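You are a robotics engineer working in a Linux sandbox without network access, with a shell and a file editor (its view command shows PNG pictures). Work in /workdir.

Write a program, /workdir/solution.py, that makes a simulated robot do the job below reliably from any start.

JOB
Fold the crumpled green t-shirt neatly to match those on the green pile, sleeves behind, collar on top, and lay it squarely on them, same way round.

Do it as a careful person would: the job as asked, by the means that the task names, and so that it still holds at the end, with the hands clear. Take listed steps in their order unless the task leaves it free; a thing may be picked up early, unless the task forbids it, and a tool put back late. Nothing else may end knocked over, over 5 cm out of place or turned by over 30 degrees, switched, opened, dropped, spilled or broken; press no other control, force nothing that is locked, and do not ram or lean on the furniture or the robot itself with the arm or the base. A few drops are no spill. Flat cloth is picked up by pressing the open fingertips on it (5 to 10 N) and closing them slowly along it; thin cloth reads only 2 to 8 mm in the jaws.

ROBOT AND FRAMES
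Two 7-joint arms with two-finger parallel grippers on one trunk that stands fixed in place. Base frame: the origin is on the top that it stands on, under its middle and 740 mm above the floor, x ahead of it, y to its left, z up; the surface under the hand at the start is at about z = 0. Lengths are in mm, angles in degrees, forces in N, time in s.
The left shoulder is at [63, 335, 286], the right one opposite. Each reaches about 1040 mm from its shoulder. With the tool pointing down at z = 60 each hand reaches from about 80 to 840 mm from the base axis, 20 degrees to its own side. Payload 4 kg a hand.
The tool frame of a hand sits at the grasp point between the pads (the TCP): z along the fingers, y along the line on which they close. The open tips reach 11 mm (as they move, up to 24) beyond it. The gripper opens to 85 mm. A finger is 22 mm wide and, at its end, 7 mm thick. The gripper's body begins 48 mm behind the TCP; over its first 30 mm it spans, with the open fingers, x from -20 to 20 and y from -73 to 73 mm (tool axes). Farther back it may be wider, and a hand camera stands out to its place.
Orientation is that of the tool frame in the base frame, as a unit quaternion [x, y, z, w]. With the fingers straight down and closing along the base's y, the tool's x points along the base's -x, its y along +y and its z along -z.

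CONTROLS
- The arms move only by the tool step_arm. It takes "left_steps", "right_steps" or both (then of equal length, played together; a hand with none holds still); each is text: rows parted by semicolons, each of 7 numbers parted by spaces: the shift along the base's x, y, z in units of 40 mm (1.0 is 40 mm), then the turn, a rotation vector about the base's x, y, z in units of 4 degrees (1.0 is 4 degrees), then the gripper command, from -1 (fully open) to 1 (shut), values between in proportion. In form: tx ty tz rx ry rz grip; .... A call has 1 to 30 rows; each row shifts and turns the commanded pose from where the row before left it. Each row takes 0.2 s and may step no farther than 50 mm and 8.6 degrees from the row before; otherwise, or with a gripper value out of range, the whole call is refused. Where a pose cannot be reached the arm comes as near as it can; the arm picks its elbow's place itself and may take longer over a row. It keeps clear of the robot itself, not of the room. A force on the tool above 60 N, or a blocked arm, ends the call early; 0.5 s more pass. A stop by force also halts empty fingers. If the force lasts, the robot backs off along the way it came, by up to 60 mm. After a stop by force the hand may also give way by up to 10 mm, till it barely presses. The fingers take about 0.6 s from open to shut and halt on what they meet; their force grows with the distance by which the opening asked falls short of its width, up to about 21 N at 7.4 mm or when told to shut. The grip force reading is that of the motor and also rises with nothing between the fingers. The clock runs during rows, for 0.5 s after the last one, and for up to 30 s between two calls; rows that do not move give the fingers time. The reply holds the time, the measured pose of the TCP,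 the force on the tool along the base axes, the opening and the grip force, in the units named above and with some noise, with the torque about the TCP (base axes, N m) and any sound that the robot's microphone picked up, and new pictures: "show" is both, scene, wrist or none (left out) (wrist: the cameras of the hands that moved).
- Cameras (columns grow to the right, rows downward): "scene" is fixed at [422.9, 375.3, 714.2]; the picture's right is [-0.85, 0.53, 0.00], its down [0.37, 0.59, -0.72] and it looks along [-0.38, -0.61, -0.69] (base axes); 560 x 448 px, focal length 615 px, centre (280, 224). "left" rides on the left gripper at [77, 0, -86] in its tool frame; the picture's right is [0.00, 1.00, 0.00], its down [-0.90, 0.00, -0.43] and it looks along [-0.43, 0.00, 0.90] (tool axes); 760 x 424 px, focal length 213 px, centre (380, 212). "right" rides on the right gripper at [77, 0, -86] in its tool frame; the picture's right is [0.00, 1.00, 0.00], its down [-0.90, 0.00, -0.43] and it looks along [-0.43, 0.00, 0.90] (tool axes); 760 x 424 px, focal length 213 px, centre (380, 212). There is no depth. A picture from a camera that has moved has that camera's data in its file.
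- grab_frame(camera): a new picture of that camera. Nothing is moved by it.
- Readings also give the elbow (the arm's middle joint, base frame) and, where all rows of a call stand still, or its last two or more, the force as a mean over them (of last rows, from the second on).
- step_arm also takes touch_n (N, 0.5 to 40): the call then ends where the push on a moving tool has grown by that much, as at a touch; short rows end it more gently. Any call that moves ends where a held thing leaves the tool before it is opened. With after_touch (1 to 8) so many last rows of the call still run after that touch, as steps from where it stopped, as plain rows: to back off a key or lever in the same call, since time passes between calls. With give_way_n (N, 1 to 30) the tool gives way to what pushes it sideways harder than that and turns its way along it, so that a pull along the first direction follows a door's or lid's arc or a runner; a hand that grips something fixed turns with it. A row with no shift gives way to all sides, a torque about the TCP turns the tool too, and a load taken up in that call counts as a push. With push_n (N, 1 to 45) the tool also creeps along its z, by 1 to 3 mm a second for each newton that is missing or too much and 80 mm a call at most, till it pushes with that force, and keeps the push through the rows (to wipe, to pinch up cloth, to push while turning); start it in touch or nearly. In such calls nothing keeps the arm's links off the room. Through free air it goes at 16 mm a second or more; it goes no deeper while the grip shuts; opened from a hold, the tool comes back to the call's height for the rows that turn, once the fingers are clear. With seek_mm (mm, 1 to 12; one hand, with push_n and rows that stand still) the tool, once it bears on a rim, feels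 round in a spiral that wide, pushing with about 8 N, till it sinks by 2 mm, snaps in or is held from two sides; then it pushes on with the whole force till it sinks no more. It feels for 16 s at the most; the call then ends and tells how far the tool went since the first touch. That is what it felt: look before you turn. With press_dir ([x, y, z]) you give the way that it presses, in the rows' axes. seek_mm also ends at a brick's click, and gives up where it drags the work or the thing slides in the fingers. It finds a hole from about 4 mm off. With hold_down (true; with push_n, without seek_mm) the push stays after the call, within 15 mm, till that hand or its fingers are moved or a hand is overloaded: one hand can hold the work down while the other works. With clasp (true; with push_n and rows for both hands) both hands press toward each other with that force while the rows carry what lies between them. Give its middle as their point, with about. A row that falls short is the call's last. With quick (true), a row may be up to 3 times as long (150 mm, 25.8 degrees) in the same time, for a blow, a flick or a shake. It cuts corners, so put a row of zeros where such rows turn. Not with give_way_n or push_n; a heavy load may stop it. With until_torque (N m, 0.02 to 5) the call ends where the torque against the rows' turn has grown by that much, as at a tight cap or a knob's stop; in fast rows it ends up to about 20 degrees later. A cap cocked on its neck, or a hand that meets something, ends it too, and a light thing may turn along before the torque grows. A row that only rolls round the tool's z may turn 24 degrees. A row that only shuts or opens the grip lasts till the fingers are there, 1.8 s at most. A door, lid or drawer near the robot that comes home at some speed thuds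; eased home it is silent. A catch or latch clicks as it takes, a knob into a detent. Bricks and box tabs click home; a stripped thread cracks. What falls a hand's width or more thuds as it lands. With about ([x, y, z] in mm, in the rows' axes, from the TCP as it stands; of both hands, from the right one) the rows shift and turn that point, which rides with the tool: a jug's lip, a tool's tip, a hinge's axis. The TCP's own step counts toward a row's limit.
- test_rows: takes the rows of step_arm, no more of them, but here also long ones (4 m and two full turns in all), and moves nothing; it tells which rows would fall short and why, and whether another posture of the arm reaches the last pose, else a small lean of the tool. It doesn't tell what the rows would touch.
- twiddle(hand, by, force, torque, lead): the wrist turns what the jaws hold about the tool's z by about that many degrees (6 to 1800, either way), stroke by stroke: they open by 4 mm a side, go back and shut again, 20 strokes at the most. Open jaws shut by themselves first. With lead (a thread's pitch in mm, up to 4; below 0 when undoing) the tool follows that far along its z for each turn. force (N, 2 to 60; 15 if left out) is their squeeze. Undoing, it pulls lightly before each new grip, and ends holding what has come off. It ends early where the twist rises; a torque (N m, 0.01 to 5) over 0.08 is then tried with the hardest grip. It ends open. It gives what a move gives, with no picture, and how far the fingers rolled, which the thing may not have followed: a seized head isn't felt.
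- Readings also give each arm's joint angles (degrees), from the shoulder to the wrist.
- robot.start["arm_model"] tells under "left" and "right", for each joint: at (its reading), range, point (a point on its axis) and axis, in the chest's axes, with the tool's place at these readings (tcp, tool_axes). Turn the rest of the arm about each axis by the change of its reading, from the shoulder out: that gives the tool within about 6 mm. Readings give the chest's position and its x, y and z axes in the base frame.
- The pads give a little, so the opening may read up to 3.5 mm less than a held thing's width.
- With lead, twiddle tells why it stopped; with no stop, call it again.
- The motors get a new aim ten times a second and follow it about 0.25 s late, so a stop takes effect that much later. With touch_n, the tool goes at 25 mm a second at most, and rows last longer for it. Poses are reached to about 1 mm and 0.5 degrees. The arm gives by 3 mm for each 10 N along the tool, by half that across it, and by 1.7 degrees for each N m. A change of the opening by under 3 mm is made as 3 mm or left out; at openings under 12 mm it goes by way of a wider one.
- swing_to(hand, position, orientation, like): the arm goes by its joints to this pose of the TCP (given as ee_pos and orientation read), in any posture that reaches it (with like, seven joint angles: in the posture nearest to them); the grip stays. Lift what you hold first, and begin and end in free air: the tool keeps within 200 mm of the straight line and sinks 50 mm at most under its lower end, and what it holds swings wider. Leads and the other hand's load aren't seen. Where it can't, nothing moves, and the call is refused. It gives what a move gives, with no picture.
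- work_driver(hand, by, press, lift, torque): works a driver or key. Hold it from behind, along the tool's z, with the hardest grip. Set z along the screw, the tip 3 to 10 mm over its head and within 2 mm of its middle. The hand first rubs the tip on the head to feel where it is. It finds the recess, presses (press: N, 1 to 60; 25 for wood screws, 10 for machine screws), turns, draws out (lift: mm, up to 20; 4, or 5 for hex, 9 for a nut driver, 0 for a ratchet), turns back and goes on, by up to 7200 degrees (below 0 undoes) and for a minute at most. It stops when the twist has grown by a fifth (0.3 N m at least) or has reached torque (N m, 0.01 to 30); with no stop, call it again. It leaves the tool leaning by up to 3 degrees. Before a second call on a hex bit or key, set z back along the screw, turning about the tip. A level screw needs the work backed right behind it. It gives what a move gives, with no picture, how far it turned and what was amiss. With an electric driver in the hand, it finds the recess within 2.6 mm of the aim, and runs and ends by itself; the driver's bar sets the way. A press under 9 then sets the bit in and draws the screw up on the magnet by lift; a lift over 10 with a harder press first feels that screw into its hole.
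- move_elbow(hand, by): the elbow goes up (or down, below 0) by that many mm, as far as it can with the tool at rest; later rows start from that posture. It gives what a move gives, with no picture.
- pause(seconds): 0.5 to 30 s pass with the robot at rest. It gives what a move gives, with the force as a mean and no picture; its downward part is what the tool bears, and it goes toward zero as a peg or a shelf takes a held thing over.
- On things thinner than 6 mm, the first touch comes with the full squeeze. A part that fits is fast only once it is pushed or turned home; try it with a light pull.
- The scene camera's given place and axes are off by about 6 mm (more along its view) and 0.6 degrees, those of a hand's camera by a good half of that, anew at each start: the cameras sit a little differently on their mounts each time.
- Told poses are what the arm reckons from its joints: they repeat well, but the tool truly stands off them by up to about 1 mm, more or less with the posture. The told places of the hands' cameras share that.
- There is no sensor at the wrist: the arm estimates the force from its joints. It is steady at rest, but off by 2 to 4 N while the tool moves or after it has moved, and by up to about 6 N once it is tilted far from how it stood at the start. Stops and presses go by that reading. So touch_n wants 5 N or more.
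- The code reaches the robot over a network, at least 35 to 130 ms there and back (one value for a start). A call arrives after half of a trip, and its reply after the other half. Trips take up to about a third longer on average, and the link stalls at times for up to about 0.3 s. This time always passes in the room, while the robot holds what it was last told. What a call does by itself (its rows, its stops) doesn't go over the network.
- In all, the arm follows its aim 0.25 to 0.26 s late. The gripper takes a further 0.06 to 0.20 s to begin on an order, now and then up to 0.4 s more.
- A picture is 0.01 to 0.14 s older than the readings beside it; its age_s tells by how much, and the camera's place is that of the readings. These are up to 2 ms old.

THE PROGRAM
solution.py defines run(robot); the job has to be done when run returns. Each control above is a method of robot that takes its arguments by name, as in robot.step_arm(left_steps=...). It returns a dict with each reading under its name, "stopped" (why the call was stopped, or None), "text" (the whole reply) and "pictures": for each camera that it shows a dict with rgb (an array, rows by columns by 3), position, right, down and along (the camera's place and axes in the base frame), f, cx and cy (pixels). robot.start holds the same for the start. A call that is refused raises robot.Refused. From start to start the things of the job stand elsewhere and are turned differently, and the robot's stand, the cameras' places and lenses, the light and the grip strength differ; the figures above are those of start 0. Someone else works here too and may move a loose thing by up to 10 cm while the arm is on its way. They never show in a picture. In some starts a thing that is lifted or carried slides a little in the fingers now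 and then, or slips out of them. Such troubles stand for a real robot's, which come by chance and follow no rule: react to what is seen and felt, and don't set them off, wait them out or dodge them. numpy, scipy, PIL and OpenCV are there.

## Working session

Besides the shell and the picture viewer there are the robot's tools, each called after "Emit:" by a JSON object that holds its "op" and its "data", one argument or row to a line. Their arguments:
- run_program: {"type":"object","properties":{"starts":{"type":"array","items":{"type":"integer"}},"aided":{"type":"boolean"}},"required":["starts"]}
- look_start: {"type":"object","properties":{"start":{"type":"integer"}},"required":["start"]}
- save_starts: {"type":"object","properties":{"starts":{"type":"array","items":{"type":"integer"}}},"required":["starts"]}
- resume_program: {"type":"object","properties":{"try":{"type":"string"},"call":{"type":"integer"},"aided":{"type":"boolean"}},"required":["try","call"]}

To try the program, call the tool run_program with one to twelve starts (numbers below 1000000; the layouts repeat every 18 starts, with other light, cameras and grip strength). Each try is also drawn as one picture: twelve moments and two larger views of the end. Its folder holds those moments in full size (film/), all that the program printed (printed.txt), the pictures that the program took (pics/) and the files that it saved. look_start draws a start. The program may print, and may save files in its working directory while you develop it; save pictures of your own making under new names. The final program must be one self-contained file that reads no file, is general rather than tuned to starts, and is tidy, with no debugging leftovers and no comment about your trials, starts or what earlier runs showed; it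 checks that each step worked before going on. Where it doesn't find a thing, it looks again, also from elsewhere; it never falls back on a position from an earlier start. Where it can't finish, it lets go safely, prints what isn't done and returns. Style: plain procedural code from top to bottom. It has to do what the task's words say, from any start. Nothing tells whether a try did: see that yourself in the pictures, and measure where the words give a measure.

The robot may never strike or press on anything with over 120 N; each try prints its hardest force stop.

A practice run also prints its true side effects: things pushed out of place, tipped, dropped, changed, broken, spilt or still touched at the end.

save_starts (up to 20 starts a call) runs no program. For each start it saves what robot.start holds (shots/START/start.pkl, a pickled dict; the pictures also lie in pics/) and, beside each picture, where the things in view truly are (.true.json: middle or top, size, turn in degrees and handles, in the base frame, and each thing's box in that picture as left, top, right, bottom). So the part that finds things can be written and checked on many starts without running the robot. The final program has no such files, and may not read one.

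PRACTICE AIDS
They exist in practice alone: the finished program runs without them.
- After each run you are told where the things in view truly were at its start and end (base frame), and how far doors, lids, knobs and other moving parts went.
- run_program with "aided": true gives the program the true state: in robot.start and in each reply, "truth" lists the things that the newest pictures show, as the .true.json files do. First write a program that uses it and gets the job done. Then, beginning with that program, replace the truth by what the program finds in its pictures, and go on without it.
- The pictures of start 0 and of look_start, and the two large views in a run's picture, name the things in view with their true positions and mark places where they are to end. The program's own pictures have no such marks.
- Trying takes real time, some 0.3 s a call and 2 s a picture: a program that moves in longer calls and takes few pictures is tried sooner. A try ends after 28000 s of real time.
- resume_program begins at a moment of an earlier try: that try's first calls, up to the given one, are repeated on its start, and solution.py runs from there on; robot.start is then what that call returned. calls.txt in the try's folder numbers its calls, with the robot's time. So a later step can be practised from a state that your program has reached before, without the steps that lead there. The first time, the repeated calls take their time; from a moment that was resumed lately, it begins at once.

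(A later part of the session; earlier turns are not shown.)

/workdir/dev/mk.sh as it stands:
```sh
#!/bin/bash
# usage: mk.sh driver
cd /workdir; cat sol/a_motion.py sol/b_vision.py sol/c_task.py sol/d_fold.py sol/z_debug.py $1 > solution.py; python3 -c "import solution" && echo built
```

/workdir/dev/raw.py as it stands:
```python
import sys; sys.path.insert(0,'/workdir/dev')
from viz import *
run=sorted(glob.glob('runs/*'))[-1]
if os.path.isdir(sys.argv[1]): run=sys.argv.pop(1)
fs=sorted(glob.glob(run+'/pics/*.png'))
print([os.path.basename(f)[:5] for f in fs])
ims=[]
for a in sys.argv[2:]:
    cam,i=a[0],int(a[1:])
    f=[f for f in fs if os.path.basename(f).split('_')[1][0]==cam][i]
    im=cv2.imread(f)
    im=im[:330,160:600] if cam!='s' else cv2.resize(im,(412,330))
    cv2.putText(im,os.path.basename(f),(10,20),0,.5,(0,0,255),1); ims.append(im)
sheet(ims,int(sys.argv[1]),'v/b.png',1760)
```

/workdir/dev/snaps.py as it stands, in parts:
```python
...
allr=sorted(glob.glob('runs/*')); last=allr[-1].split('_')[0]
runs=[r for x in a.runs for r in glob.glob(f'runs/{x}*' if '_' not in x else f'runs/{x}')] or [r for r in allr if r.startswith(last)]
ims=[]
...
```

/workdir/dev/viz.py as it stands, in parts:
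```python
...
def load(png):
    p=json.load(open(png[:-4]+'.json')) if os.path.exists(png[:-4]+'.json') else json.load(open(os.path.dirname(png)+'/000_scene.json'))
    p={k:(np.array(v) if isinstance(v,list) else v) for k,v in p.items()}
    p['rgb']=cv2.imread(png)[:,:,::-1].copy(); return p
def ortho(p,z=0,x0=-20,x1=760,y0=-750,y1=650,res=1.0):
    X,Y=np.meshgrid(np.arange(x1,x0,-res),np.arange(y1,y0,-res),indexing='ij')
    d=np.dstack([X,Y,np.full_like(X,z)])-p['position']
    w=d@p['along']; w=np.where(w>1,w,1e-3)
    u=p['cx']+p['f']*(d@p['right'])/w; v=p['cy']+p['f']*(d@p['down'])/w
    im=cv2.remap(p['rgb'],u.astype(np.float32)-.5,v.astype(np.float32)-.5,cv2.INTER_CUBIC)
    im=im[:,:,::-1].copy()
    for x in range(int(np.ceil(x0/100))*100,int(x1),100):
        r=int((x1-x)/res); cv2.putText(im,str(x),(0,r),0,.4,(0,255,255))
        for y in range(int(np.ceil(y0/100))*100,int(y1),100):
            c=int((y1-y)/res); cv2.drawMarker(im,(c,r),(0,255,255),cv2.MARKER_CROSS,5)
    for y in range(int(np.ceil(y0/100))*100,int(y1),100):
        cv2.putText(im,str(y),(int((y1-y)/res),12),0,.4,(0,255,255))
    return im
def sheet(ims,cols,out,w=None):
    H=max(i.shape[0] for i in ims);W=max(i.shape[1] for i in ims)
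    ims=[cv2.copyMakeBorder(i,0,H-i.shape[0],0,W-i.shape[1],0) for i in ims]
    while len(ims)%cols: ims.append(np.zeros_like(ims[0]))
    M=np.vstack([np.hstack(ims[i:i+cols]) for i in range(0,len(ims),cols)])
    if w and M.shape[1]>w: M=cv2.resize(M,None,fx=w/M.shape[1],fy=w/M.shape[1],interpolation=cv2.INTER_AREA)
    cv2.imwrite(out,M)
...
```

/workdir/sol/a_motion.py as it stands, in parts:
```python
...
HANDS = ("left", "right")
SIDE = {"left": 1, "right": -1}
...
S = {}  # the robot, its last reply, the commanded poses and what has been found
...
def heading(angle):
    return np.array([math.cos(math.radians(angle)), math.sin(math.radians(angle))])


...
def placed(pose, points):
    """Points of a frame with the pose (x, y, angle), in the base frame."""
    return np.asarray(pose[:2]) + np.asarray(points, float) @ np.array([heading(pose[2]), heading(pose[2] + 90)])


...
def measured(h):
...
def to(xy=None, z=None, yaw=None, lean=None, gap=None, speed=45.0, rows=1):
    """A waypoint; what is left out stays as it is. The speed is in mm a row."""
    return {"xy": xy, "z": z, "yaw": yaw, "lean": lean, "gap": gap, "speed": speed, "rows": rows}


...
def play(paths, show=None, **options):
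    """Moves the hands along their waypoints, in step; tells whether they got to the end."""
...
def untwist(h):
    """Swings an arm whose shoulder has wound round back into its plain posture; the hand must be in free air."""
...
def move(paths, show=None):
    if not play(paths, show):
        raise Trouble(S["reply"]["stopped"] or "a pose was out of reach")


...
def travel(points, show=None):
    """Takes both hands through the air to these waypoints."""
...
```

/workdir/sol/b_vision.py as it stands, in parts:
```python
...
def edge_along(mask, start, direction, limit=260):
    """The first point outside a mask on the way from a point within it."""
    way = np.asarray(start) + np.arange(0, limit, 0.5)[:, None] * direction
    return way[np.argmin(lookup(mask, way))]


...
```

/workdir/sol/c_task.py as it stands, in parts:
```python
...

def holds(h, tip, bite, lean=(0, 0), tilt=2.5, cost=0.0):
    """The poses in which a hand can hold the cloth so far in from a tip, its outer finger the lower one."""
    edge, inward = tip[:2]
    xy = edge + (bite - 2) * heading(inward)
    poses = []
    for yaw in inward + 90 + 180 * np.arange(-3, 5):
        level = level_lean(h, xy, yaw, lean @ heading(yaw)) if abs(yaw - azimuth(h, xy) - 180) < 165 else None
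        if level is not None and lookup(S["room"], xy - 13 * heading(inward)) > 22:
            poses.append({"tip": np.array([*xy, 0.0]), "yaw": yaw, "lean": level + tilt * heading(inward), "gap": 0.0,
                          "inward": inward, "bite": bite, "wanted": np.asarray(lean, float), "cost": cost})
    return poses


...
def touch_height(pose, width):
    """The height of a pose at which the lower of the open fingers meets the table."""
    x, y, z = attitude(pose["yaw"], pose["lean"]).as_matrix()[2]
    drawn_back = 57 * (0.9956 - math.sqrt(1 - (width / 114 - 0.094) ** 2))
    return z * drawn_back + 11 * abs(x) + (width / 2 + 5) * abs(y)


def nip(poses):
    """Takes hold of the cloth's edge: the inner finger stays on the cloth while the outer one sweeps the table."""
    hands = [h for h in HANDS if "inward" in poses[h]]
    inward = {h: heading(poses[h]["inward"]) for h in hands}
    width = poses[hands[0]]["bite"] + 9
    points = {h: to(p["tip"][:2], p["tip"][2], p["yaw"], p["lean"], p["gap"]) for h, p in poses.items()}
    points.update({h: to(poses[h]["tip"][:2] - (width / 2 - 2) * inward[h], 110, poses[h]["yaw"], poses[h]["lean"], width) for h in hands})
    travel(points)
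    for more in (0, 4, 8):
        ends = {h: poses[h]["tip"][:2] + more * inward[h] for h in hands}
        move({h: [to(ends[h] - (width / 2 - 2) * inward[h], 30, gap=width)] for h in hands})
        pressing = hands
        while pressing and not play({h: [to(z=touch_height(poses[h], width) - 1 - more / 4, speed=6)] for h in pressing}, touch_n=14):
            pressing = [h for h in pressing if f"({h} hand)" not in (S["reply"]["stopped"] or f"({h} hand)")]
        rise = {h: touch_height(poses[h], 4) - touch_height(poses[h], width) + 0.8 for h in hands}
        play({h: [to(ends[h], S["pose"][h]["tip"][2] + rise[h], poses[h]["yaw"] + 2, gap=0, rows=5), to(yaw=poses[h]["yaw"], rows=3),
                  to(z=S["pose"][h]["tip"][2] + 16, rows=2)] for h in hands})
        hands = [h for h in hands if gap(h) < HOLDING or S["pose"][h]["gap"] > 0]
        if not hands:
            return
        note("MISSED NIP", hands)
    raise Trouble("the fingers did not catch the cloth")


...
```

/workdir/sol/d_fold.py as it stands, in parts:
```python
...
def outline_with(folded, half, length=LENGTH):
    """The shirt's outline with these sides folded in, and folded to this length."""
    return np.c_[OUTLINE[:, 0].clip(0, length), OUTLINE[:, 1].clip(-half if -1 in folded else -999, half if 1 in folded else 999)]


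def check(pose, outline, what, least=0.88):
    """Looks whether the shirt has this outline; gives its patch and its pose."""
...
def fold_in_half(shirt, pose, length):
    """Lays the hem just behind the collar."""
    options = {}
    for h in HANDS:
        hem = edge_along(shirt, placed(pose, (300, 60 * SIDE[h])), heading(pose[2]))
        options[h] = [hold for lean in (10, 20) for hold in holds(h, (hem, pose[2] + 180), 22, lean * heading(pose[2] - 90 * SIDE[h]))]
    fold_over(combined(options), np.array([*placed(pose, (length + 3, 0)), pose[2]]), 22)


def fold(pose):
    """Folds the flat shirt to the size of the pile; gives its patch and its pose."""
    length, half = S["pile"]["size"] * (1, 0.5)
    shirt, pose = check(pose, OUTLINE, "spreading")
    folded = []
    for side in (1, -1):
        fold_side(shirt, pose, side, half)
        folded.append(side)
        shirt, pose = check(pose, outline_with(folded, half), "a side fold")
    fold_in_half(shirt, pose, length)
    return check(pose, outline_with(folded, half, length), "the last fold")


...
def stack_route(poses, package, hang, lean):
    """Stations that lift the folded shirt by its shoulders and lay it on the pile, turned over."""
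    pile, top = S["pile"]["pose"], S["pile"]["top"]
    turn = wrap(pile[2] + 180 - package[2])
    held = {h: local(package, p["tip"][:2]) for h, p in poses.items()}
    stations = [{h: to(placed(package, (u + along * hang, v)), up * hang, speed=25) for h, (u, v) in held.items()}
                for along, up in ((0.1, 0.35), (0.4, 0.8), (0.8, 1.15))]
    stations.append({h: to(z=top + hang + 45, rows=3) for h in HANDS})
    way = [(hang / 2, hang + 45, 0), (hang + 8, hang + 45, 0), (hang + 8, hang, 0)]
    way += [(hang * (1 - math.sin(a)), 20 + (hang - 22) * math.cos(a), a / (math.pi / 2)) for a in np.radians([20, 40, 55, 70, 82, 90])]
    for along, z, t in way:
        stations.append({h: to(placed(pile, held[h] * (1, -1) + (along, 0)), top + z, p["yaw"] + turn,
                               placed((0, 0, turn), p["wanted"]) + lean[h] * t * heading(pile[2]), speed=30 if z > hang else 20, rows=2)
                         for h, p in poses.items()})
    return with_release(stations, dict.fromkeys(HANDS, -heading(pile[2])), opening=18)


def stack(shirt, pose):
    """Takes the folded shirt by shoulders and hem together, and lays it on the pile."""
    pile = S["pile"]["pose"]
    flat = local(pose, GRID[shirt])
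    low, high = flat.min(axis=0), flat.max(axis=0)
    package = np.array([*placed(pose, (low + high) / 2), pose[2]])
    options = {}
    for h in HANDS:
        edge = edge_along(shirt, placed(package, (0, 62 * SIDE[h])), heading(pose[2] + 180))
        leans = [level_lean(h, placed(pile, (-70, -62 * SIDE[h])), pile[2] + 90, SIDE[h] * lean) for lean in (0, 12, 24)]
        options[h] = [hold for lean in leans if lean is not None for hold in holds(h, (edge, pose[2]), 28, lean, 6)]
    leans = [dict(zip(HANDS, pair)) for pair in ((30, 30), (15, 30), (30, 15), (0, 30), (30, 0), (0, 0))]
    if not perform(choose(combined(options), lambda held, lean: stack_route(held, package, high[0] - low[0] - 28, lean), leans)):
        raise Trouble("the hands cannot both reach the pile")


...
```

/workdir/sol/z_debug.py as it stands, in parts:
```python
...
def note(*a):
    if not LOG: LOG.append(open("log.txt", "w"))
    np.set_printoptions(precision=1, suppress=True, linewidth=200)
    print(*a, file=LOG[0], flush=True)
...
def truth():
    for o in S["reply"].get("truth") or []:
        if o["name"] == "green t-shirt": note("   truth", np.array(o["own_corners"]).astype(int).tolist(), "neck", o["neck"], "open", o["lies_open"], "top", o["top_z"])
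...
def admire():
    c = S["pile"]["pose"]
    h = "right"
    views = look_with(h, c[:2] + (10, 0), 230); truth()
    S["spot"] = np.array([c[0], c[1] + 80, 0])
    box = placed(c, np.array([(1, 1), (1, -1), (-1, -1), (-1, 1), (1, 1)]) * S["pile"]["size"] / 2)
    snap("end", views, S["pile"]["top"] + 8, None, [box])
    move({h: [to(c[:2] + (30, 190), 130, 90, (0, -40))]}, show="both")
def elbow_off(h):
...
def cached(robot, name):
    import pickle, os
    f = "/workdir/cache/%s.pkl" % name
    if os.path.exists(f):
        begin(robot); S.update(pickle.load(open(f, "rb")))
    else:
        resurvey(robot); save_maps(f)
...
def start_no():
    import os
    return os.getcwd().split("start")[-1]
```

```bash
cd /workdir; tail -n +5 runs/035_start0/log.txt | cut -c1-240; cat > dev/end.py <<'E'
import sys; sys.path.insert(0,'/workdir/dev')
from viz import *
allr=sorted(glob.glob('runs/*')); last=allr[-1].split('_')[0]
runs=[r for x in sys.argv[1:] for r in glob.glob(f'runs/{x}*' if '_' not in x else f'runs/{x}')] or [r for r in allr if r.startswith(last)]
ims=[]
for r in runs:
    fs=sorted(glob.glob(r+'/pics/*_right.png'))
    p=load(fs[-2]); c=p['position'][:2]-(87,0)
    ims.append(ortho(p,70,c[0]-150,c[0]+150,c[1]-150,c[1]+150,res=0.75))
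    ims.append(cv2.resize(cv2.imread(fs[-1])[40:240,230:530],None,fx=2,fy=2,interpolation=cv2.INTER_CUBIC))
    s=load(sorted(glob.glob(r+'/pics/*_scene.png'))[-1]); d=np.array([*c,50])-s['position']
    u,v=[int(s['c'+k]+s['f']*(d@s[a])/(d@s['along'])) for k,a in (('x','right'),('y','down'))]
    big=cv2.copyMakeBorder(s['rgb'][:,:,::-1],200,200,200,200,0)
    ims.append(cv2.resize(big[v+120:v+280,max(u+90,0):u+310],None,fx=2.5,fy=2.5,interpolation=cv2.INTER_CUBIC))
    cv2.putText(ims[-3],r[5:],(40,390),0,.6,(0,0,255),2)
cv2.imwrite('v/a.png',np.clip(np.vstack([np.hstack([cv2.copyMakeBorder(i,0,400-i.shape[0],0,0,0) for i in ims[k:k+3]])[:,:1550] for k in range(0,len(ims),3)])*1.35,0,255).astype(np.uint8))
E
rm v/a.png; python3 dev/end.py
```

```text
   #3 [18s t=281.3] l [423.  89. 400.] y180 l[ 0. -0.] g85.2 F[-1.  1.  0.] e -41 j [53 18 31] j7 -25 | r [ 423. -210.  400.] y180 l[0. 0.] g85.2 F[2. 1. 2.] e 1 j [19  9  1] j7 -18 |
CHECK package [226.9 -56.   -0. ] 0.96 0.928 50:-88/88 110:-88/88 180:-84/84 u 9/195
   chosen 36 -26 29 [(90, array([  6., -22.])), (90, array([ 6., -0.]))]
   #4 [29s t=288.2] l [246.   6. 110.] y90 l[  6. -22.] g36.8 F[-1. -0.  2.] e 29 j [ 39  15 -16] j7 68 | r [ 250. -118.  109.] y90 l[ 6. -0.] g36.8 F[ 1. -0.  1.] e -16 j [67 11 16] j7 -145 |
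   #5 [32s t=289.3] l [245.   6.  29.] y90 l[  5. -21.] g36.8 F[-1. -1.  0.] e 95 j [ 30  34 -30] j7 70 | r [ 250. -118.   30.] y90 l[ 6. -0.] g36.8 F[-2.  0.  1.] e -24 j [63 26 12] j7 -141 |
   #6 [44s t=291.1] l [246.   5.   6.] y90 l[  5. -21.] g37.2 F[-2.  0.  6.] e 109 j [ 30  40 -31] j7 69 | r [ 251. -118.    3.] y90 l[ 6. -0.] g37.6 F[ 1.  1. 11.] e -24 j [62 31 10] j7 -140 |
   #7 [75s t=294.1] l [262.   5.  20.] y90 l[  6. -22.] g8.0 F[-2. -1.  0.] e 103 j [ 27  37 -30] j7 70 | r [ 266. -118.   15.] y90 l[6. 0.] g4.4 F[-3.  2. -0.] e -21 j [58 29 10] j7 -137 |
   #8 [129s t=300.8] l [ 213. -427.  257.] y92 l[  2. -23.] g7.6 F[-2. -1.  1.] e 15 j [75 51 -6] j7 9 | r [ 211. -550.  256.] y92 l[ 0. -0.] g4.4 F[1. 1. 1.] e 68 j [ 11 -10  58] j7 -45 |
   #9 [172s t=305.2] l [ 349. -422.   74.] y92 l[-24. -35.] g4.4 F[-1. -1.  3.] e 50 j [ 47  75 -27] j7 43 | r [ 349. -545.   73.] y92 l[-30.  -1.] g4.4 F[-0. -1.  3.] e -162 j [ 5 52 52] j7 -37 |
   #10 [190s t=307.4] l [ 377. -421.  158.] y92 l[-22. -39.] g30.0 F[-1. -1.  0.] e 51 j [ 45  68 -28] j7 42 | r [ 377. -544.  159.] y92 l[-30.  -1.] g30.0 F[-1.  1. -1.] e -146 j [ 6 47 54] j7 -39 |
   #11 [198s t=311.8] l [321. 332. 300.] y180 l[-2. -0.] g85.2 F[ 0. -1. -0.] e 8 j [10 -5 10] j7 -0 | r [ 294. -485.  229.] y180 l[0. 0.] g84.8 F[0. 0. 2.] e 6 j [ 4 -1 38] j7 34 |
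   truth [[370, -452, 77], [376, -518, 72], [296, -379, 72], [231, -379, 51]] neck [288.0, -339.0, 2.0] open 0.32 top 109.0
   #12 [203s t=315.7] l [321. 332. 299.] y180 l[-2. -0.] g85.2 F[-0. -0. -0.] e 8 j [10 -5 10] j7 -1 | r [ 315. -295.  130.] y90 l[  0. -40.] g84.8 F[-2.  0.  4.] e -78 j [67 30 31] j7 -141 |
```

View /workdir/v/a.png

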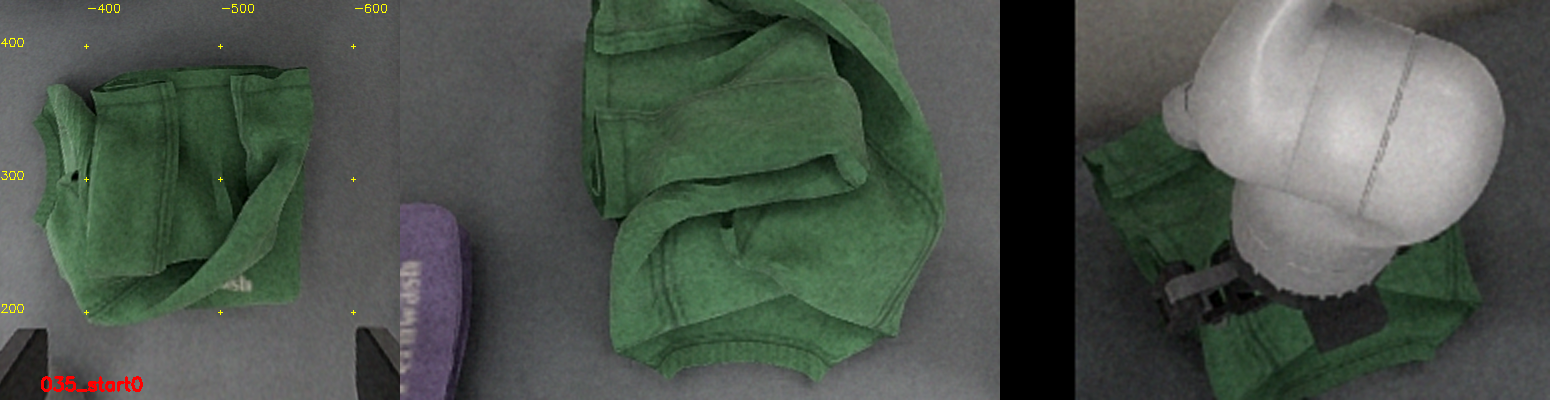

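```bash
cd /workdir; grep -n "g[0-9]\.[0-9]" runs/032_start0/log.txt | cut -c1-170 | sed -n 1,8p; cat > dev/f7.py <<'E'
def nip2(poses, width, sink):
    hands = HANDS
    inward = {h: heading(poses[h]["inward"]) for h in hands}
    travel({h: to(poses[h]["tip"][:2] - (width[h] / 2 - 2) * inward[h], 110, poses[h]["yaw"], poses[h]["lean"], width[h]) for h in hands})
    move({h: [to(z=30)] for h in hands})
    move({h: [to(z=touch_height(poses[h], width[h]) - sink[h], speed=6)] for h in hands})
    note([touch_height(poses[h], width[h]) for h in hands], [measured(h)["tip"][2] for h in hands])
    rise = {h: touch_height(poses[h], 4) - touch_height(poses[h], width[h]) + 2 for h in hands}
    play({h: [to(poses[h]["tip"][:2], S["pose"][h]["tip"][2] + rise[h], poses[h]["yaw"] + 2, gap=0, rows=7), to(yaw=poses[h]["yaw"], rows=3),
              to(z=S["pose"][h]["tip"][2] + 16, rows=2)] for h in hands})
    move({h: [to(S["pose"][h]["tip"][:2] + 40 * inward[h], 110, speed=25)] for h in hands}, show="both"); truth()
def run(robot):
    cached(robot, start_no())
    for h in HANDS: untwist(h)
    length, half = S["pile"]["size"] * (1, 0.5)
    shirt, pose = check(S["spot"], outline_with((1, -1), half, length), "package")
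    poses = {}
    for h, (bite, tilt, lean) in zip(HANDS, VAR):
        edge = edge_along(shirt, placed(pose, (100, 62 * SIDE[h])), heading(pose[2] + 180))
        note(edge)
        poses[h] = [p for p in holds(h, (edge, pose[2]), bite, np.array([0, -SIDE[h] * lean]), tilt) if abs(p["yaw"] - 90) < 20][0]
    nip2(poses, dict(zip(HANDS, WIDTH)), dict(zip(HANDS, SINK)))
VAR = ((32, 8, 22), (30, 9, 0)); WIDTH = (46, 42); SINK = (2, 2)
E
dev/mk.sh dev/f7.py
```

```text
19:   #10 [47s t=209.6] l [344. 150.  16.] y179 l[ 0. -3.] g2.8 F[-1.  0.  0.] j3 32 j7 17 | r [582.  66.  16.] y179 l[-0. -3.] g2.4 F[-1.  2.  1.] j3 7 j7 -36 |
20:   #11 [67s t=213.4] l [334. -77.  15.] y175 l[ 2. 32.] g2.8 F[ 0.  0. -2.] j3 44 j7 -42 | r [580. -16.  15.] y175 l[ 1. 32.] g2.4 F[-0.  1. -1.] j3 -22 j7 2 |
29:   #17 [120s t=236.6] l [ 583. -184.   19.] y179 l[11.  2.] g2.4 F[-1.  2. -0.] j3 46 j7 -36 | r [ 341. -252.   16.] y179 l[-0.  2.] g2.4 F[-0.  2. -2.] j3 -5 j7 -15 |
30:   #18 [138s t=240.6] l [581. -98.  15.] y183 l[  1. -32.] g2.4 F[-0. -1.  1.] j3 18 j7 16 | r [338. -40.  15.] y183 l[  1. -32.] g2.4 F[-1.  0.  4.] j3 3 j7 -65 |
39:   #24 [177s t=257.4] l [591.   4.  17.] y270 l[ -3. -10.] g3.2 F[-1.  1. -0.] j3 44 j7 -86 | r [ 595. -116.   19.] y90 l[-2. 10.] g2.8 F[-2.  1. -1.] j3 22 j7 -83 |
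40:   #25 [202s t=262.7] l [259.   5.  22.] y270 l[ 32. -10.] g3.2 F[-2.  0.  0.] j3 22 j7 -118 | r [ 255. -115.   23.] y90 l[19. -4.] g2.8 F[-2.  1.  2.] j3 38 j7 -143 |
49:   #31 [254s t=283.3] l [402.   4.  21.] y90 l[ -7. -24.] g4.4 F[-1. -0.  2.] j3 7 j7 111 | r [ 404. -116.   16.] y89 l[-7.  0.] g3.6 F[-0.  1. -2.] j3 130 j7 -158 |
50:   #32 [286s t=289.9] l [ 395. -421.  274.] y91 l[ -1. -36.] g4.4 F[-1. -1.  1.] j3 10 j7 39 | r [ 398. -541.  274.] y91 l[-7. -0.] g3.6 F[0. 2. 2.] j3 86 j7 -103 |
built
```

Emit:
{"op": "resume_program", "data": {
  "try": "032_start0",
  "call": 90,
  "aided": true
}}

```text
start 0: the program ran to its end; ended at 292 s after 8 calls; force stops 0; side effects: tee is still touched; picture: runs/036_start0/film.png
truly, at the start (base frame, mm): green t-shirt middle [295.0, -144.0, 22.0], its own corners (two of the hem, then the upper outer ends) [[233.0, -182.0, 17.0], [240.0, -151.0, 2.0], [294.0, -173.0, 1.0], [255.0, -35.0, 1.0]], the middle of its top edge [331.0, -133.0, 4.0], 23% lying open; folded green t-shirt middle [284.0, -482.0, 51.0], turned -90.0 degrees; folded green t-shirt middle [279.0, -481.0, 30.0], turned -89.0 degrees; folded green t-shirt middle [285.0, -487.0, 10.0], turned -91.0 degrees; folded purple t-shirt middle [554.0, -346.0, 30.0], turned -89.0 degrees; folded purple t-shirt middle [560.0, -352.0, 10.0], turned -91.0 degrees; peg basket middle [575.0, 210.0, 25.0], turned -90.0 degrees
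truly, at the end (base frame, mm): green t-shirt middle [342.0, -60.0, 28.0], its own corners (two of the hem, then the upper outer ends) [[288.0, -17.0, 114.0], [295.0, -98.0, 113.0], [319.0, -36.0, 20.0], [315.0, -101.0, 13.0]], the middle of its top edge [239.0, -51.0, 2.0], 27% lying open; folded purple t-shirt middle [554.0, -346.0, 30.0], turned -89.0 degrees; peg basket middle [575.0, 210.0, 25.0], turned -90.0 degrees; folded purple t-shirt middle [560.0, -352.0, 10.0], turned -91.0 degrees; folded green t-shirt middle [284.0, -482.0, 51.0], turned -90.0 degrees; folded green t-shirt middle [279.0, -481.0, 30.0], turned -89.0 degrees; folded green t-shirt middle [285.0, -487.0, 10.0], turned -91.0 degrees
```

```bash
cd /workdir; tail -n 11 $(ls -d runs/* | tail -1)/log.txt | cut -c1-240; rm v/b.png; python3 dev/raw.py 3 l-1 r-1 s-1
```

```text
   #3 [20s t=281.3] l [423.  89. 399.] y180 l[ 0. -0.] g85.2 F[ 0.  0. -0.] e -43 j [54 18 32] j7 -25 | r [ 423. -210.  400.] y180 l[0. 0.] g85.2 F[2. 1. 1.] e 2 j [19  9  1] j7 -18 |
CHECK package [227.  -56.3   0.2] 0.96 0.925 50:-88/88 110:-88/88 180:-84/84 u 9/195
[236.8   5.8]
[ 240.6 -118.2]
   #4 [24s t=284.8] l [245.   6. 109.] y90 l[  8. -22.] g46.4 F[-1.  0. -0.] e 25 j [ 43  14 -14] j7 60 | r [ 249. -119.  110.] y90 l[ 9. -0.] g42.4 F[0. 0. 2.] e -11 j [69 10 13] j7 -154 |
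   #5 [25s t=285.8] l [245.   6.  29.] y90 l[  7. -21.] g46.4 F[-1. -0.  1.] e 73 j [ 37  32 -23] j7 61 | r [ 250. -119.   31.] y90 l[ 9. -0.] g42.4 F[-2.  1.  2.] e -28 j [68 25 14] j7 -155 |
   #6 [35s t=287.4] l [246.   5.   4.] y90 l[  7. -21.] g46.4 F[-4. -1.  3.] e 87 j [ 36  38 -24] j7 60 | r [ 250. -119.    2.] y90 l[9. 0.] g42.8 F[-1.  2.  5.] e -35 j [67 32 14] j7 -154 |
[np.float64(5.57047540407057), np.float64(2.153698395994878)] [np.float64(4.24486875345524), np.float64(1.7076587331381212)]
   #7 [66s t=290.4] l [267.   5.  18.] y90 l[  8. -22.] g6.8 F[-1. -0.  0.] e 86 j [ 32  36 -25] j7 60 | r [ 268. -119.   17.] y90 l[ 9. -0.] g5.6 F[-2.  1.  0.] e -31 j [64 29 14] j7 -152 |
   #8 [81s t=292.1] l [307.   6. 110.] y90 l[  8. -22.] g6.8 F[-2. -0.  2.] e 46 j [ 26  19 -22] j7 62 | r [ 309. -120.  111.] y90 l[ 9. -0.] g5.6 F[-2.  1. -0.] e -13 j [56 14 11] j7 -142 |
   truth [[288, -17, 114], [295, -98, 113], [319, -36, 20], [315, -101, 13]] neck [239.0, -51.0, 2.0] open 0.28 top 135.0
['123_l', '123_r', '125_l', '125_r', '132_l', '132_r', '132_s']
```

View /workdir/v/b.png

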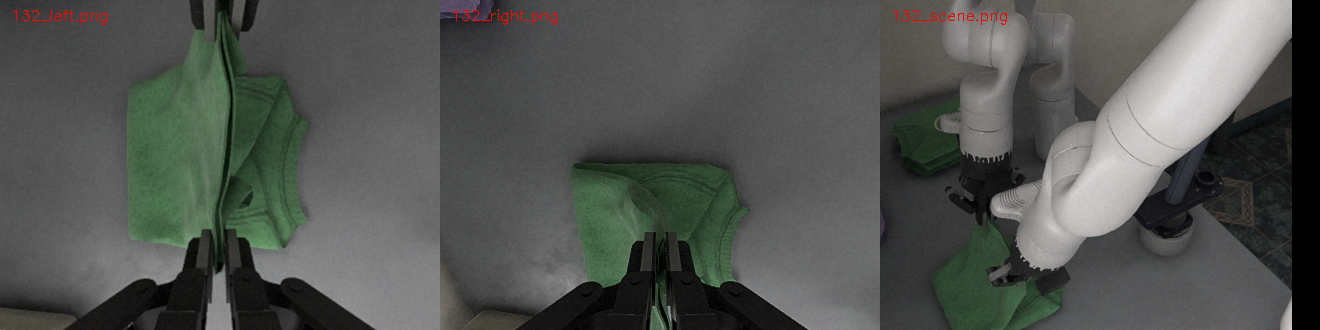

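```bash
cd /workdir; sed -n '79,85p' runs/032_start0/calls.txt; python3 - <<'E'
s=open('dev/f7.py').read()
s=s.replace('''    shirt, pose = check(S["spot"], outline_with((1, -1), half, length), "package")
''','''    shirt, pose = check(S["spot"], outline_with((1, -1), half), "strip")
    fold_in_half(shirt, pose, length + 8)
    shirt, pose = check(pose, outline_with((1, -1), half, length + 8), "package")
''').replace("(100, 62 * SIDE[h])","(100, 58 * SIDE[h])")
s=s[:s.index("VAR = ")]+"VAR = ((42, 5, 22), (44, 5, 0)); WIDTH = (36, 36); SINK = (0.5, 0.5)\n"
open('dev/f7.py','w').write(s)
E
dev/mk.sh dev/f7.py
```

```text
79 236.6 s step_arm
80 240.6 s step_arm
81 243.1 s step_arm
82 246.7 s step_arm
83 247.4 s test_rows
84 251.2 s step_arm
85 252.3 s step_arm
built
```

Emit:
{"op": "resume_program", "data": {
  "try": "032_start0",
  "call": 82,
  "aided": true
}}

```text
start 0: the program ran to its end; ended at 289 s after 15 calls; force stops 0; side effects: tee is still touched; picture: runs/037_start0/film.png
truly, at the start (base frame, mm): green t-shirt middle [295.0, -144.0, 22.0], its own corners (two of the hem, then the upper outer ends) [[233.0, -182.0, 17.0], [240.0, -151.0, 2.0], [294.0, -173.0, 1.0], [255.0, -35.0, 1.0]], the middle of its top edge [331.0, -133.0, 4.0], 23% lying open; folded green t-shirt middle [284.0, -482.0, 51.0], turned -90.0 degrees; folded green t-shirt middle [279.0, -481.0, 30.0], turned -89.0 degrees; folded green t-shirt middle [285.0, -487.0, 10.0], turned -91.0 degrees; folded purple t-shirt middle [554.0, -346.0, 30.0], turned -89.0 degrees; folded purple t-shirt middle [560.0, -352.0, 10.0], turned -91.0 degrees; peg basket middle [575.0, 210.0, 25.0], turned -90.0 degrees
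truly, at the end (base frame, mm): green t-shirt middle [352.0, -63.0, 47.0], its own corners (two of the hem, then the upper outer ends) [[301.0, -21.0, 108.0], [324.0, -96.0, 108.0], [333.0, -37.0, 56.0], [335.0, -104.0, 61.0]], the middle of its top edge [283.0, -66.0, 103.0], 20% lying open; folded purple t-shirt middle [554.0, -346.0, 30.0], turned -89.0 degrees; peg basket middle [575.0, 210.0, 25.0], turned -90.0 degrees; folded purple t-shirt middle [560.0, -352.0, 10.0], turned -91.0 degrees; folded green t-shirt middle [284.0, -482.0, 51.0], turned -90.0 degrees; folded green t-shirt middle [279.0, -481.0, 30.0], turned -89.0 degrees; folded green t-shirt middle [285.0, -487.0, 10.0], turned -91.0 degrees
```

```bash
cd /workdir; tail -n 13 $(ls -d runs/* | tail -1)/log.txt | cut -c1-240; rm v/b.png; python3 dev/raw.py 4 r-2 l-1 r-1 s-1
```

```text
   truth [[258, -29, 4], [257, -92, 7], [320, -34, 19], [316, -98, 12]] neck [239.0, -48.0, 2.0] open 0.29 top 33.0
   #9 [382s t=277.7] l [423.  92. 399.] y180 l[-0.  0.] g85.2 F[-2. -0. -0.] e 48 j [ 14  20 -30] j7 139 | r [ 423. -209.  401.] y180 l[0. 0.] g85.2 F[-1. -0.  1.] e 2 j [18 10  0] j7 -18 |
UNTWIST right [155.0, -12.2, 127.9, 75.8, 9.3, 96.3, -25.5] [18.4, 9.5, 0.3, 74.3, -0.1, 96.1, -18.3] []
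CHECK package [230.5 -54.2  -1.1] 0.95 0.937 50:-89/87 110:-88/86 180:-82/88 u 4/204
[236.6   3.7]
[ 246.9 -112.5]
   #10 [387s t=281.3] l [260.   5. 109.] y89 l[  4. -22.] g36.0 F[-1.  0.  0.] e 181 j [ -2  34 -70] j7 151 | r [ 273. -114.  109.] y89 l[ 5. -0.] g35.6 F[0. 0. 2.] e -7 j [56 13  8] j7 -142 |
   #11 [392s t=282.9] l [260.   4.  29.] y89 l[  5. -22.] g36.0 F[-1.  0.  1.] e 201 j [  9  47 -57] j7 112 | r [ 273. -114.   29.] y89 l[ 5. -0.] g35.6 F[-1.  2.  2.] e -13 j [55 27  7] j7 -142 |
   #12 [407s t=284.5] l [261.   4.   7.] y89 l[  5. -22.] g36.4 F[-2. -0.  8.] e 217 j [ 10  53 -57] j7 107 | r [ 274. -113.    3.] y89 l[6. 0.] g36.4 F[-4.  1. 12.] e -15 j [55 32  7] j7 -142 |
[np.float64(4.991692005112517), np.float64(0.8402205059584191)] [np.float64(6.7038469812168415), np.float64(3.317337376102625)]
   #13 [446s t=287.5] l [277.   4.  20.] y89 l[  5. -22.] g3.6 F[-2. -0.  0.] e 199 j [  8  48 -55] j7 116 | r [ 290. -114.   16.] y89 l[5. 0.] g6.0 F[-1.  1. -1.] e -14 j [52 30  7] j7 -139 |
   #14 [464s t=289.3] l [317.   3. 110.] y89 l[  5. -22.] g3.6 F[-1. -1. -0.] e 202 j [ -7  40 -70] j7 165 | r [ 329. -115.  110.] y89 l[5. 0.] g6.0 F[-2.  1. -1.] e -4 j [45 17  5] j7 -135 |
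   truth [[301, -21, 108], [324, -96, 108], [333, -37, 56], [335, -104, 61]] neck [283.0, -66.0, 103.0] open 0.2 top 133.0
['112_l', '112_r', '114_l', '114_r', '123_l', '123_r', '130_l', '130_r', '130_s']
```

View /workdir/v/b.png

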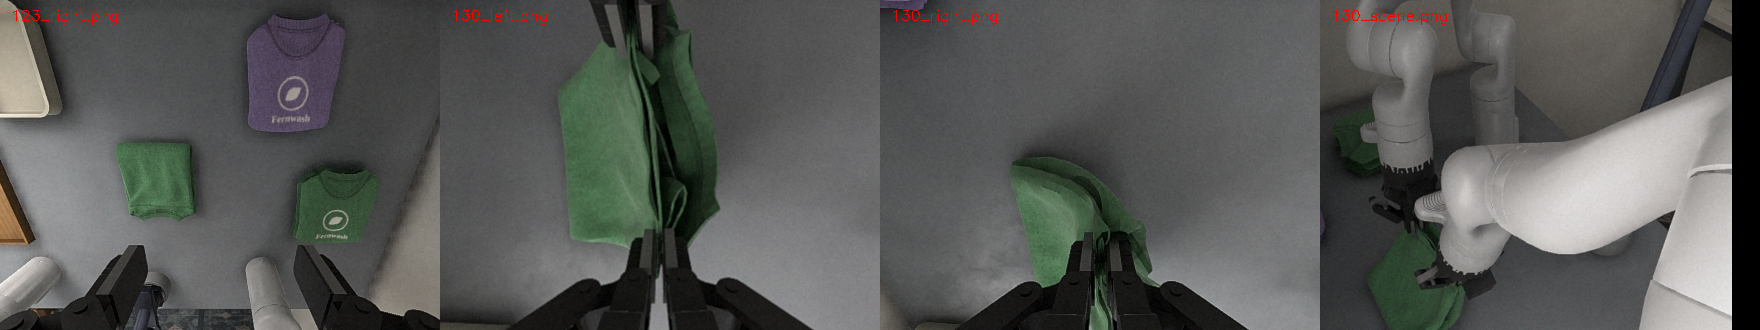

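```bash
cd /workdir; ls runs | tail -3; python3 -c "
import cv2,sys,numpy as np; sys.path.insert(0,'dev'); from viz import *
r='runs/037_start0/pics/'
a=cv2.resize(cv2.imread(r+'130_left.png')[0:330,270:490],None,fx=2,fy=2,interpolation=cv2.INTER_CUBIC)
b=cv2.resize(cv2.imread(r+'130_right.png')[120:424,270:490],None,fx=2,fy=2,interpolation=cv2.INTER_CUBIC)
c=ortho(load(r+'123_right.png'),4,200,460,-180,70,res=0.45)
sheet([np.clip(i*1.4,0,255).astype(np.uint8) for i in (c,a,b)],3,'v/b.png')"
```

```text
035_start0
036_start0
037_start0
```

View /workdir/v/b.png

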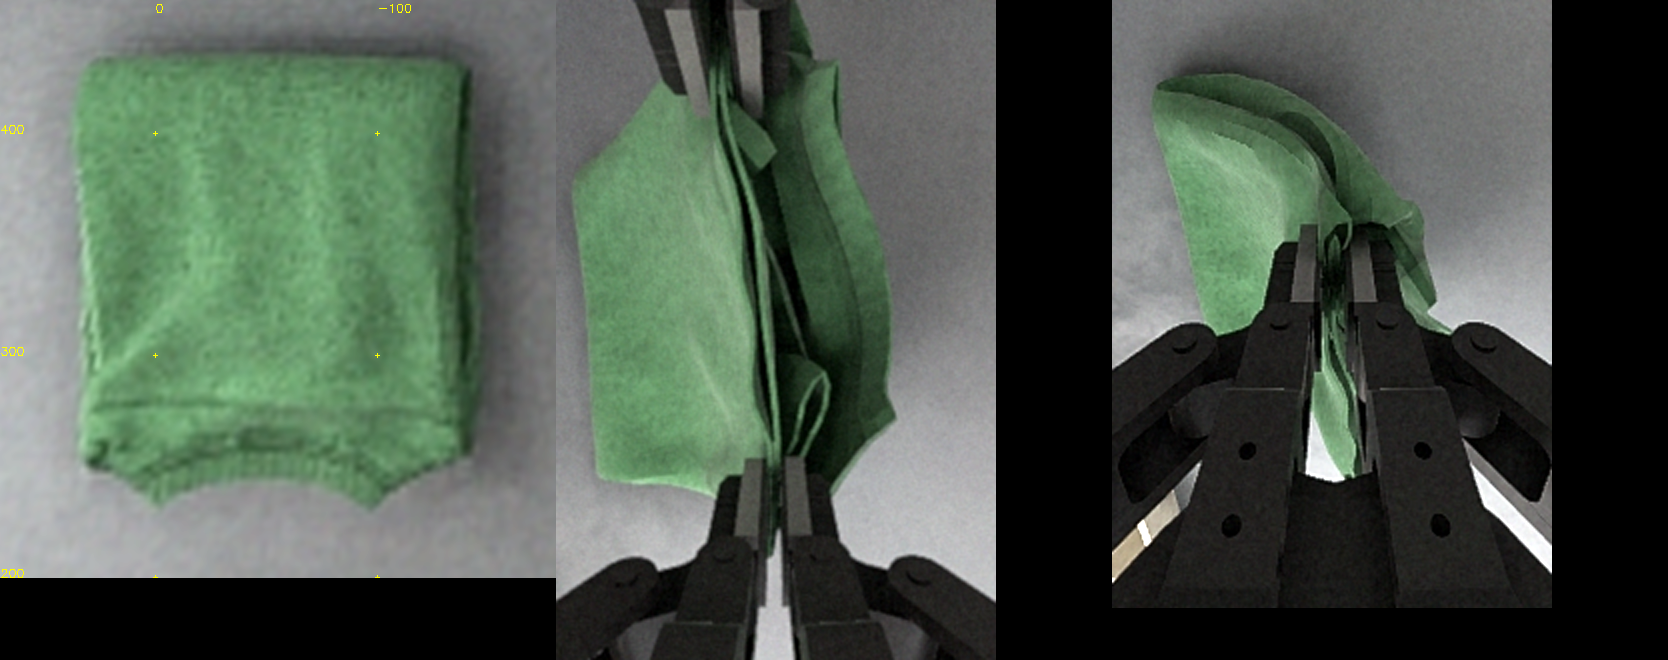

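```bash
cd /workdir; python3 - <<'E'
s=open('sol/c_task.py').read()
s=s.replace('def holds(h, tip, bite, lean=(0, 0), tilt=2.5, cost=0.0):','def holds(h, tip, bite, lean=(0, 0), tilt=2.5, cost=0.0, beyond=9):')
s=s.replace('"inward": inward, "bite": bite, "wanted"','"inward": inward, "width": bite + beyond, "wanted"').replace('''width = poses[hands[0]]["bite"] + 9''','''width = poses[hands[0]]["width"]''')
open('sol/c_task.py','w').write(s)
s=open('sol/d_fold.py').read()
s=s.replace("holds(h, (edge, pose[2]), 28, lean, 6)]","holds(h, (edge, pose[2]), 42, lean, 5, beyond=-6)]").replace("high[0] - low[0] - 28, lean)","high[0] - low[0] - 45, lean)")
s=s.replace("(0, 62 * SIDE[h])), heading(pose[2] + 180))","(0, 60 * SIDE[h])), heading(pose[2] + 180))")
s=s.replace("dict.fromkeys(HANDS, -heading(pile[2])), opening=18)","dict.fromkeys(HANDS, -heading(pile[2])), 45, 18)")
s=s.replace("(length + 3, 0)","(length + 11, 0)").replace("outline_with(folded, half, length), \"the last","outline_with(folded, half, length + 6), \"the last")
open('sol/d_fold.py','w').write(s)
E
cat > dev/f6.py <<'E'
def run(robot):
    cached(robot, start_no())
    try:
        length, half = S["pile"]["size"] * (1, 0.5)
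        shirt, pose = check(S["spot"], outline_with((1, -1), half), "strip")
        fold_in_half(shirt, pose, length)
        shirt, pose = check(pose, outline_with((1, -1), half, length + 6), "package")
        stack(shirt, pose)
        admire()
    except Trouble as e:
        note("TROUBLE", e)
E
sed -i 's/move({h: \[to(c\[:2\] + (30, 190), 130, 90, (0, -40))\]}, show="both")/move({h: [to(c[:2] + (160, 0), 150, 180, (-25, 0))]}, show="both")/' sol/z_debug.py; dev/mk.sh dev/f6.py
```

```text
built
```

Emit:
{"op": "resume_program", "data": {
  "try": "032_start0",
  "call": 82,
  "aided": true
}}

```text
start 0: the program ran to its end; ended at 302 s after 17 calls; force stops 0; side effects: tee is still touched; picture: runs/038_start0/film.png
truly, at the start (base frame, mm): green t-shirt middle [295.0, -144.0, 22.0], its own corners (two of the hem, then the upper outer ends) [[233.0, -182.0, 17.0], [240.0, -151.0, 2.0], [294.0, -173.0, 1.0], [255.0, -35.0, 1.0]], the middle of its top edge [331.0, -133.0, 4.0], 23% lying open; folded green t-shirt middle [284.0, -482.0, 51.0], turned -90.0 degrees; folded green t-shirt middle [279.0, -481.0, 30.0], turned -89.0 degrees; folded green t-shirt middle [285.0, -487.0, 10.0], turned -91.0 degrees; folded purple t-shirt middle [554.0, -346.0, 30.0], turned -89.0 degrees; folded purple t-shirt middle [560.0, -352.0, 10.0], turned -91.0 degrees; peg basket middle [575.0, 210.0, 25.0], turned -90.0 degrees
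truly, at the end (base frame, mm): green t-shirt middle [235.0, -495.0, 122.0], its own corners (two of the hem, then the upper outer ends) [[243.0, -446.0, 199.0], [261.0, -525.0, 200.0], [253.0, -467.0, 129.0], [249.0, -534.0, 135.0]], the middle of its top edge [229.0, -490.0, 201.0], 14% lying open; folded green t-shirt middle [284.0, -482.0, 51.0], turned -90.0 degrees; folded green t-shirt middle [279.0, -481.0, 30.0], turned -89.0 degrees; folded green t-shirt middle [285.0, -487.0, 10.0], turned -91.0 degrees; folded purple t-shirt middle [554.0, -346.0, 30.0], turned -89.0 degrees; folded purple t-shirt middle [560.0, -352.0, 10.0], turned -91.0 degrees
```

```bash
cd /workdir; tail -n 14 $(ls -d runs/* | tail -1)/log.txt | cut -c1-240; rm v/a.png; python3 dev/end.py
```

```text
   #8 [97s t=272.0] l [423.  91. 399.] y180 l[-0. -0.] g85.2 F[-1.  0.  0.] e 50 j [ 14  20 -31] j7 139 | r [ 423. -210.  400.] y180 l[0. 0.] g85.2 F[0. 1. 0.] e 45 j [155 -12 128] j7 -26 |
   truth [[258, -31, 4], [258, -92, 7], [318, -34, 18], [313, -98, 12]] neck [236.0, -48.0, 2.0] open 0.29 top 36.0
   #9 [102s t=278.9] l [424.  91. 399.] y180 l[-0.  0.] g85.2 F[-2.  0.  0.] e 50 j [ 14  20 -31] j7 138 | r [ 423. -210.  401.] y180 l[ 0. -0.] g85.2 F[-2.  0.  0.] e 5 j [16 10 -2] j7 -19 |
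UNTWIST right [155.1, -12.4, 127.7, 75.8, 9.8, 96.3, -26.0] [16.5, 9.5, -2.2, 74.3, 0.6, 96.1, -19.0] []
CHECK package [230.7 -54.4  -0.8] 0.96 0.942 50:-89/87 110:-88/88 180:-85/85 u 2/204
   chosen 36 -19 22 [(89, array([  4.7, -22.1])), (89, array([ 5. , -0.1]))]
   #10 [110s t=285.7] l [261.   5. 109.] y89 l[  5. -22.] g36.4 F[-2. -1.  0.] e 180 j [ -2  34 -70] j7 150 | r [ 271. -116.  110.] y89 l[ 5. -0.] g36.0 F[-1.  1.  1.] e -7 j [57 13  8] j7 -143 |
   #11 [112s t=287.3] l [261.   5.  29.] y89 l[  5. -22.] g36.4 F[-2. -1.  1.] e 205 j [  8  48 -59] j7 114 | r [ 271. -115.   30.] y89 l[ 5. -0.] g36.0 F[-2.  1.  1.] e -14 j [56 26  8] j7 -143 |
   #12 [121s t=289.1] l [261.   6.   6.] y89 l[  5. -22.] g37.2 F[-2.  0. 10.] e 218 j [ 10  54 -58] j7 108 | r [ 271. -115.    4.] y89 l[6. 0.] g36.8 F[-1.  1. 10.] e -16 j [56 32  8] j7 -142 |
   #13 [140s t=292.2] l [277.   5.  19.] y89 l[  5. -22.] g4.4 F[-2. -1.  1.] e 206 j [  7  50 -56] j7 115 | r [ 286. -115.   16.] y89 l[5. 0.] g5.2 F[-1.  0. -1.] e -12 j [52 30  6] j7 -140 |
   #14 [169s t=299.0] l [ 233. -426.  255.] y92 l[  2. -24.] g4.4 F[-1. -0.  1.] e 111 j [ 60  65 -81] j7 171 | r [ 225. -547.  255.] y92 l[0. 0.] g5.2 F[0. 0. 2.] e 40 j [ 4 -7 53] j7 -42 |
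   #15 [184s t=302.0] l [ 258. -424.  189.] y92 l[ -7. -23.] g4.4 F[-2.  0.  0.] e 111 j [  55   78 -108] j7 175 | r [ 262. -545.  184.] y92 l[-11.  -0.] g5.2 F[-1.  0.  1.] e -74 j [ 3 15 53] j7 -36 |
SHORT {'left': array([ 340., -424.,   74.]), 'right': array([ 333., -544.,   74.])} ['left hand out of reach, approached as far as the arm can: row 11 (row 11: joint 7 at its end (1 is at the shoulder); short by 13.0 mm and 2.0 degrees)']
TROUBLE a pose was out of reachTraceback (most recent call last):
  File "/workdir/dev/end.py", line 11, in <module>
    s=load(sorted(glob.glob(r+'/pics/*_scene.png'))[-1]); d=np.array([*c,50])-s['position']
           ~~~~~~~~~~~~~~~~~~~~~~~~~~~~~~~~~~~~~~~~^^^^
IndexError: list index out of range
```

View /workdir/v/a.png

```text
The path /workdir/v/a.png does not exist. Please provide a valid path.
```

```bash
cd /workdir; head -n 14 runs/038_start0/log.txt | cut -c1-240; cat runs/038_start0/calls.txt | sed -n '82,95p'
```

```text
   #1 [6s t=247.9] l [422.  90. 400.] y180 l[-0. -0.] g84.8 F[-2. -0. -1.] e -56 j [58 19 40] j7 -22 | r [ 422. -210.  400.] y180 l[-0.  0.] g85.2 F[1. 2. 2.] e -8 j [28  9 12] j7 -16 |
   truth [[602, -23, 15], [602, -91, 14], [316, -37, 22], [312, -97, 18]] neck [233.0, -48.0, 2.0] open 0.53 top 28.0
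CHECK strip [227.2 -55.4   0.1] 0.96 0.934 50:-89/85 110:-89/85 180:-87/81 250:-87/81 310:-85/81 370:-85/77 u 5/387
   chosen 20 -12 15 [(270, array([ -2.5, -10. ])), (90, array([-2.5, 10. ]))]
   #2 [11s t=252.9] l [607.   6. 110.] y270 l[ -2. -10.] g30.8 F[-2. -0.  1.] e -110 j [44 56 47] j7 -91 | r [ 609. -114.  111.] y90 l[-2. 10.] g31.6 F[-2.  0. -1.] e -62 j [28 47 25] j7 -88 |
   #3 [12s t=254.3] l [607.   6.  29.] y270 l[ -2. -10.] g30.8 F[ 1. -1. -1.] e -115 j [44 62 44] j7 -87 | r [ 609. -114.   31.] y90 l[-2. 10.] g31.6 F[-1.  0. -0.] e -63 j [27 53 22] j7 -85 |
   #4 [18s t=256.0] l [607.   5.   3.] y270 l[ -3. -10.] g31.2 F[-1.  0.  5.] e -117 j [44 64 44] j7 -86 | r [ 609. -114.    3.] y90 l[-2. 10.] g31.6 F[-1.  2.  4.] e -62 j [27 55 22] j7 -83 |
   #5 [38s t=258.6] l [593.   6.  16.] y270 l[ -2. -10.] g3.2 F[-0. -0. -1.] e -120 j [46 61 44] j7 -85 | r [ 595. -114.   17.] y90 l[-3. 10.] g4.0 F[ 0.  1. -1.] e -62 j [28 53 22] j7 -83 |
   #6 [74s t=263.6] l [276.   6.  21.] y270 l[ 32. -10.] g3.2 F[-2. -1. -1.] e -54 j [94 40 18] j7 -116 | r [ 273. -115.   22.] y90 l[20. -3.] g4.0 F[-2.  0.  2.] e -98 j [92 34 36] j7 -134 |
   #7 [92s t=267.6] l [248.   5. 107.] y270 l[ 32. -10.] g30.4 F[-2.  1. -0.] e -66 j [112  23  32] j7 -60 | r [ 246. -115.  106.] y90 l[23. -1.] g29.6 F[-1.  1. -1.] e -147 j [133  25  76] j7 -142 |
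   #8 [97s t=272.0] l [423.  91. 399.] y180 l[-0. -0.] g85.2 F[-1.  0.  0.] e 50 j [ 14  20 -31] j7 139 | r [ 423. -210.  400.] y180 l[0. 0.] g85.2 F[0. 1. 0.] e 45 j [155 -12 128] j7 -26 |
   truth [[258, -31, 4], [258, -92, 7], [318, -34, 18], [313, -98, 12]] neck [236.0, -48.0, 2.0] open 0.29 top 36.0
   #9 [102s t=278.9] l [424.  91. 399.] y180 l[-0.  0.] g85.2 F[-2.  0.  0.] e 50 j [ 14  20 -31] j7 138 | r [ 423. -210.  401.] y180 l[ 0. -0.] g85.2 F[-2.  0.  0.] e 5 j [16 10 -2] j7 -19 |
UNTWIST right [155.1, -12.4, 127.7, 75.8, 9.8, 96.3, -26.0] [16.5, 9.5, -2.2, 74.3, 0.6, 96.1, -19.0] []
82 246.7 s step_arm
83 247.9 s step_arm
84 249.2 s test_rows
85 252.9 s step_arm
86 254.3 s step_arm
87 256.0 s step_arm
88 258.6 s step_arm
89 263.6 s step_arm
90 267.6 s step_arm
91 272.0 s step_arm
92 278.9 s swing_to
93 282.4 s test_rows
94 285.7 s step_arm
95 287.3 s step_arm
```

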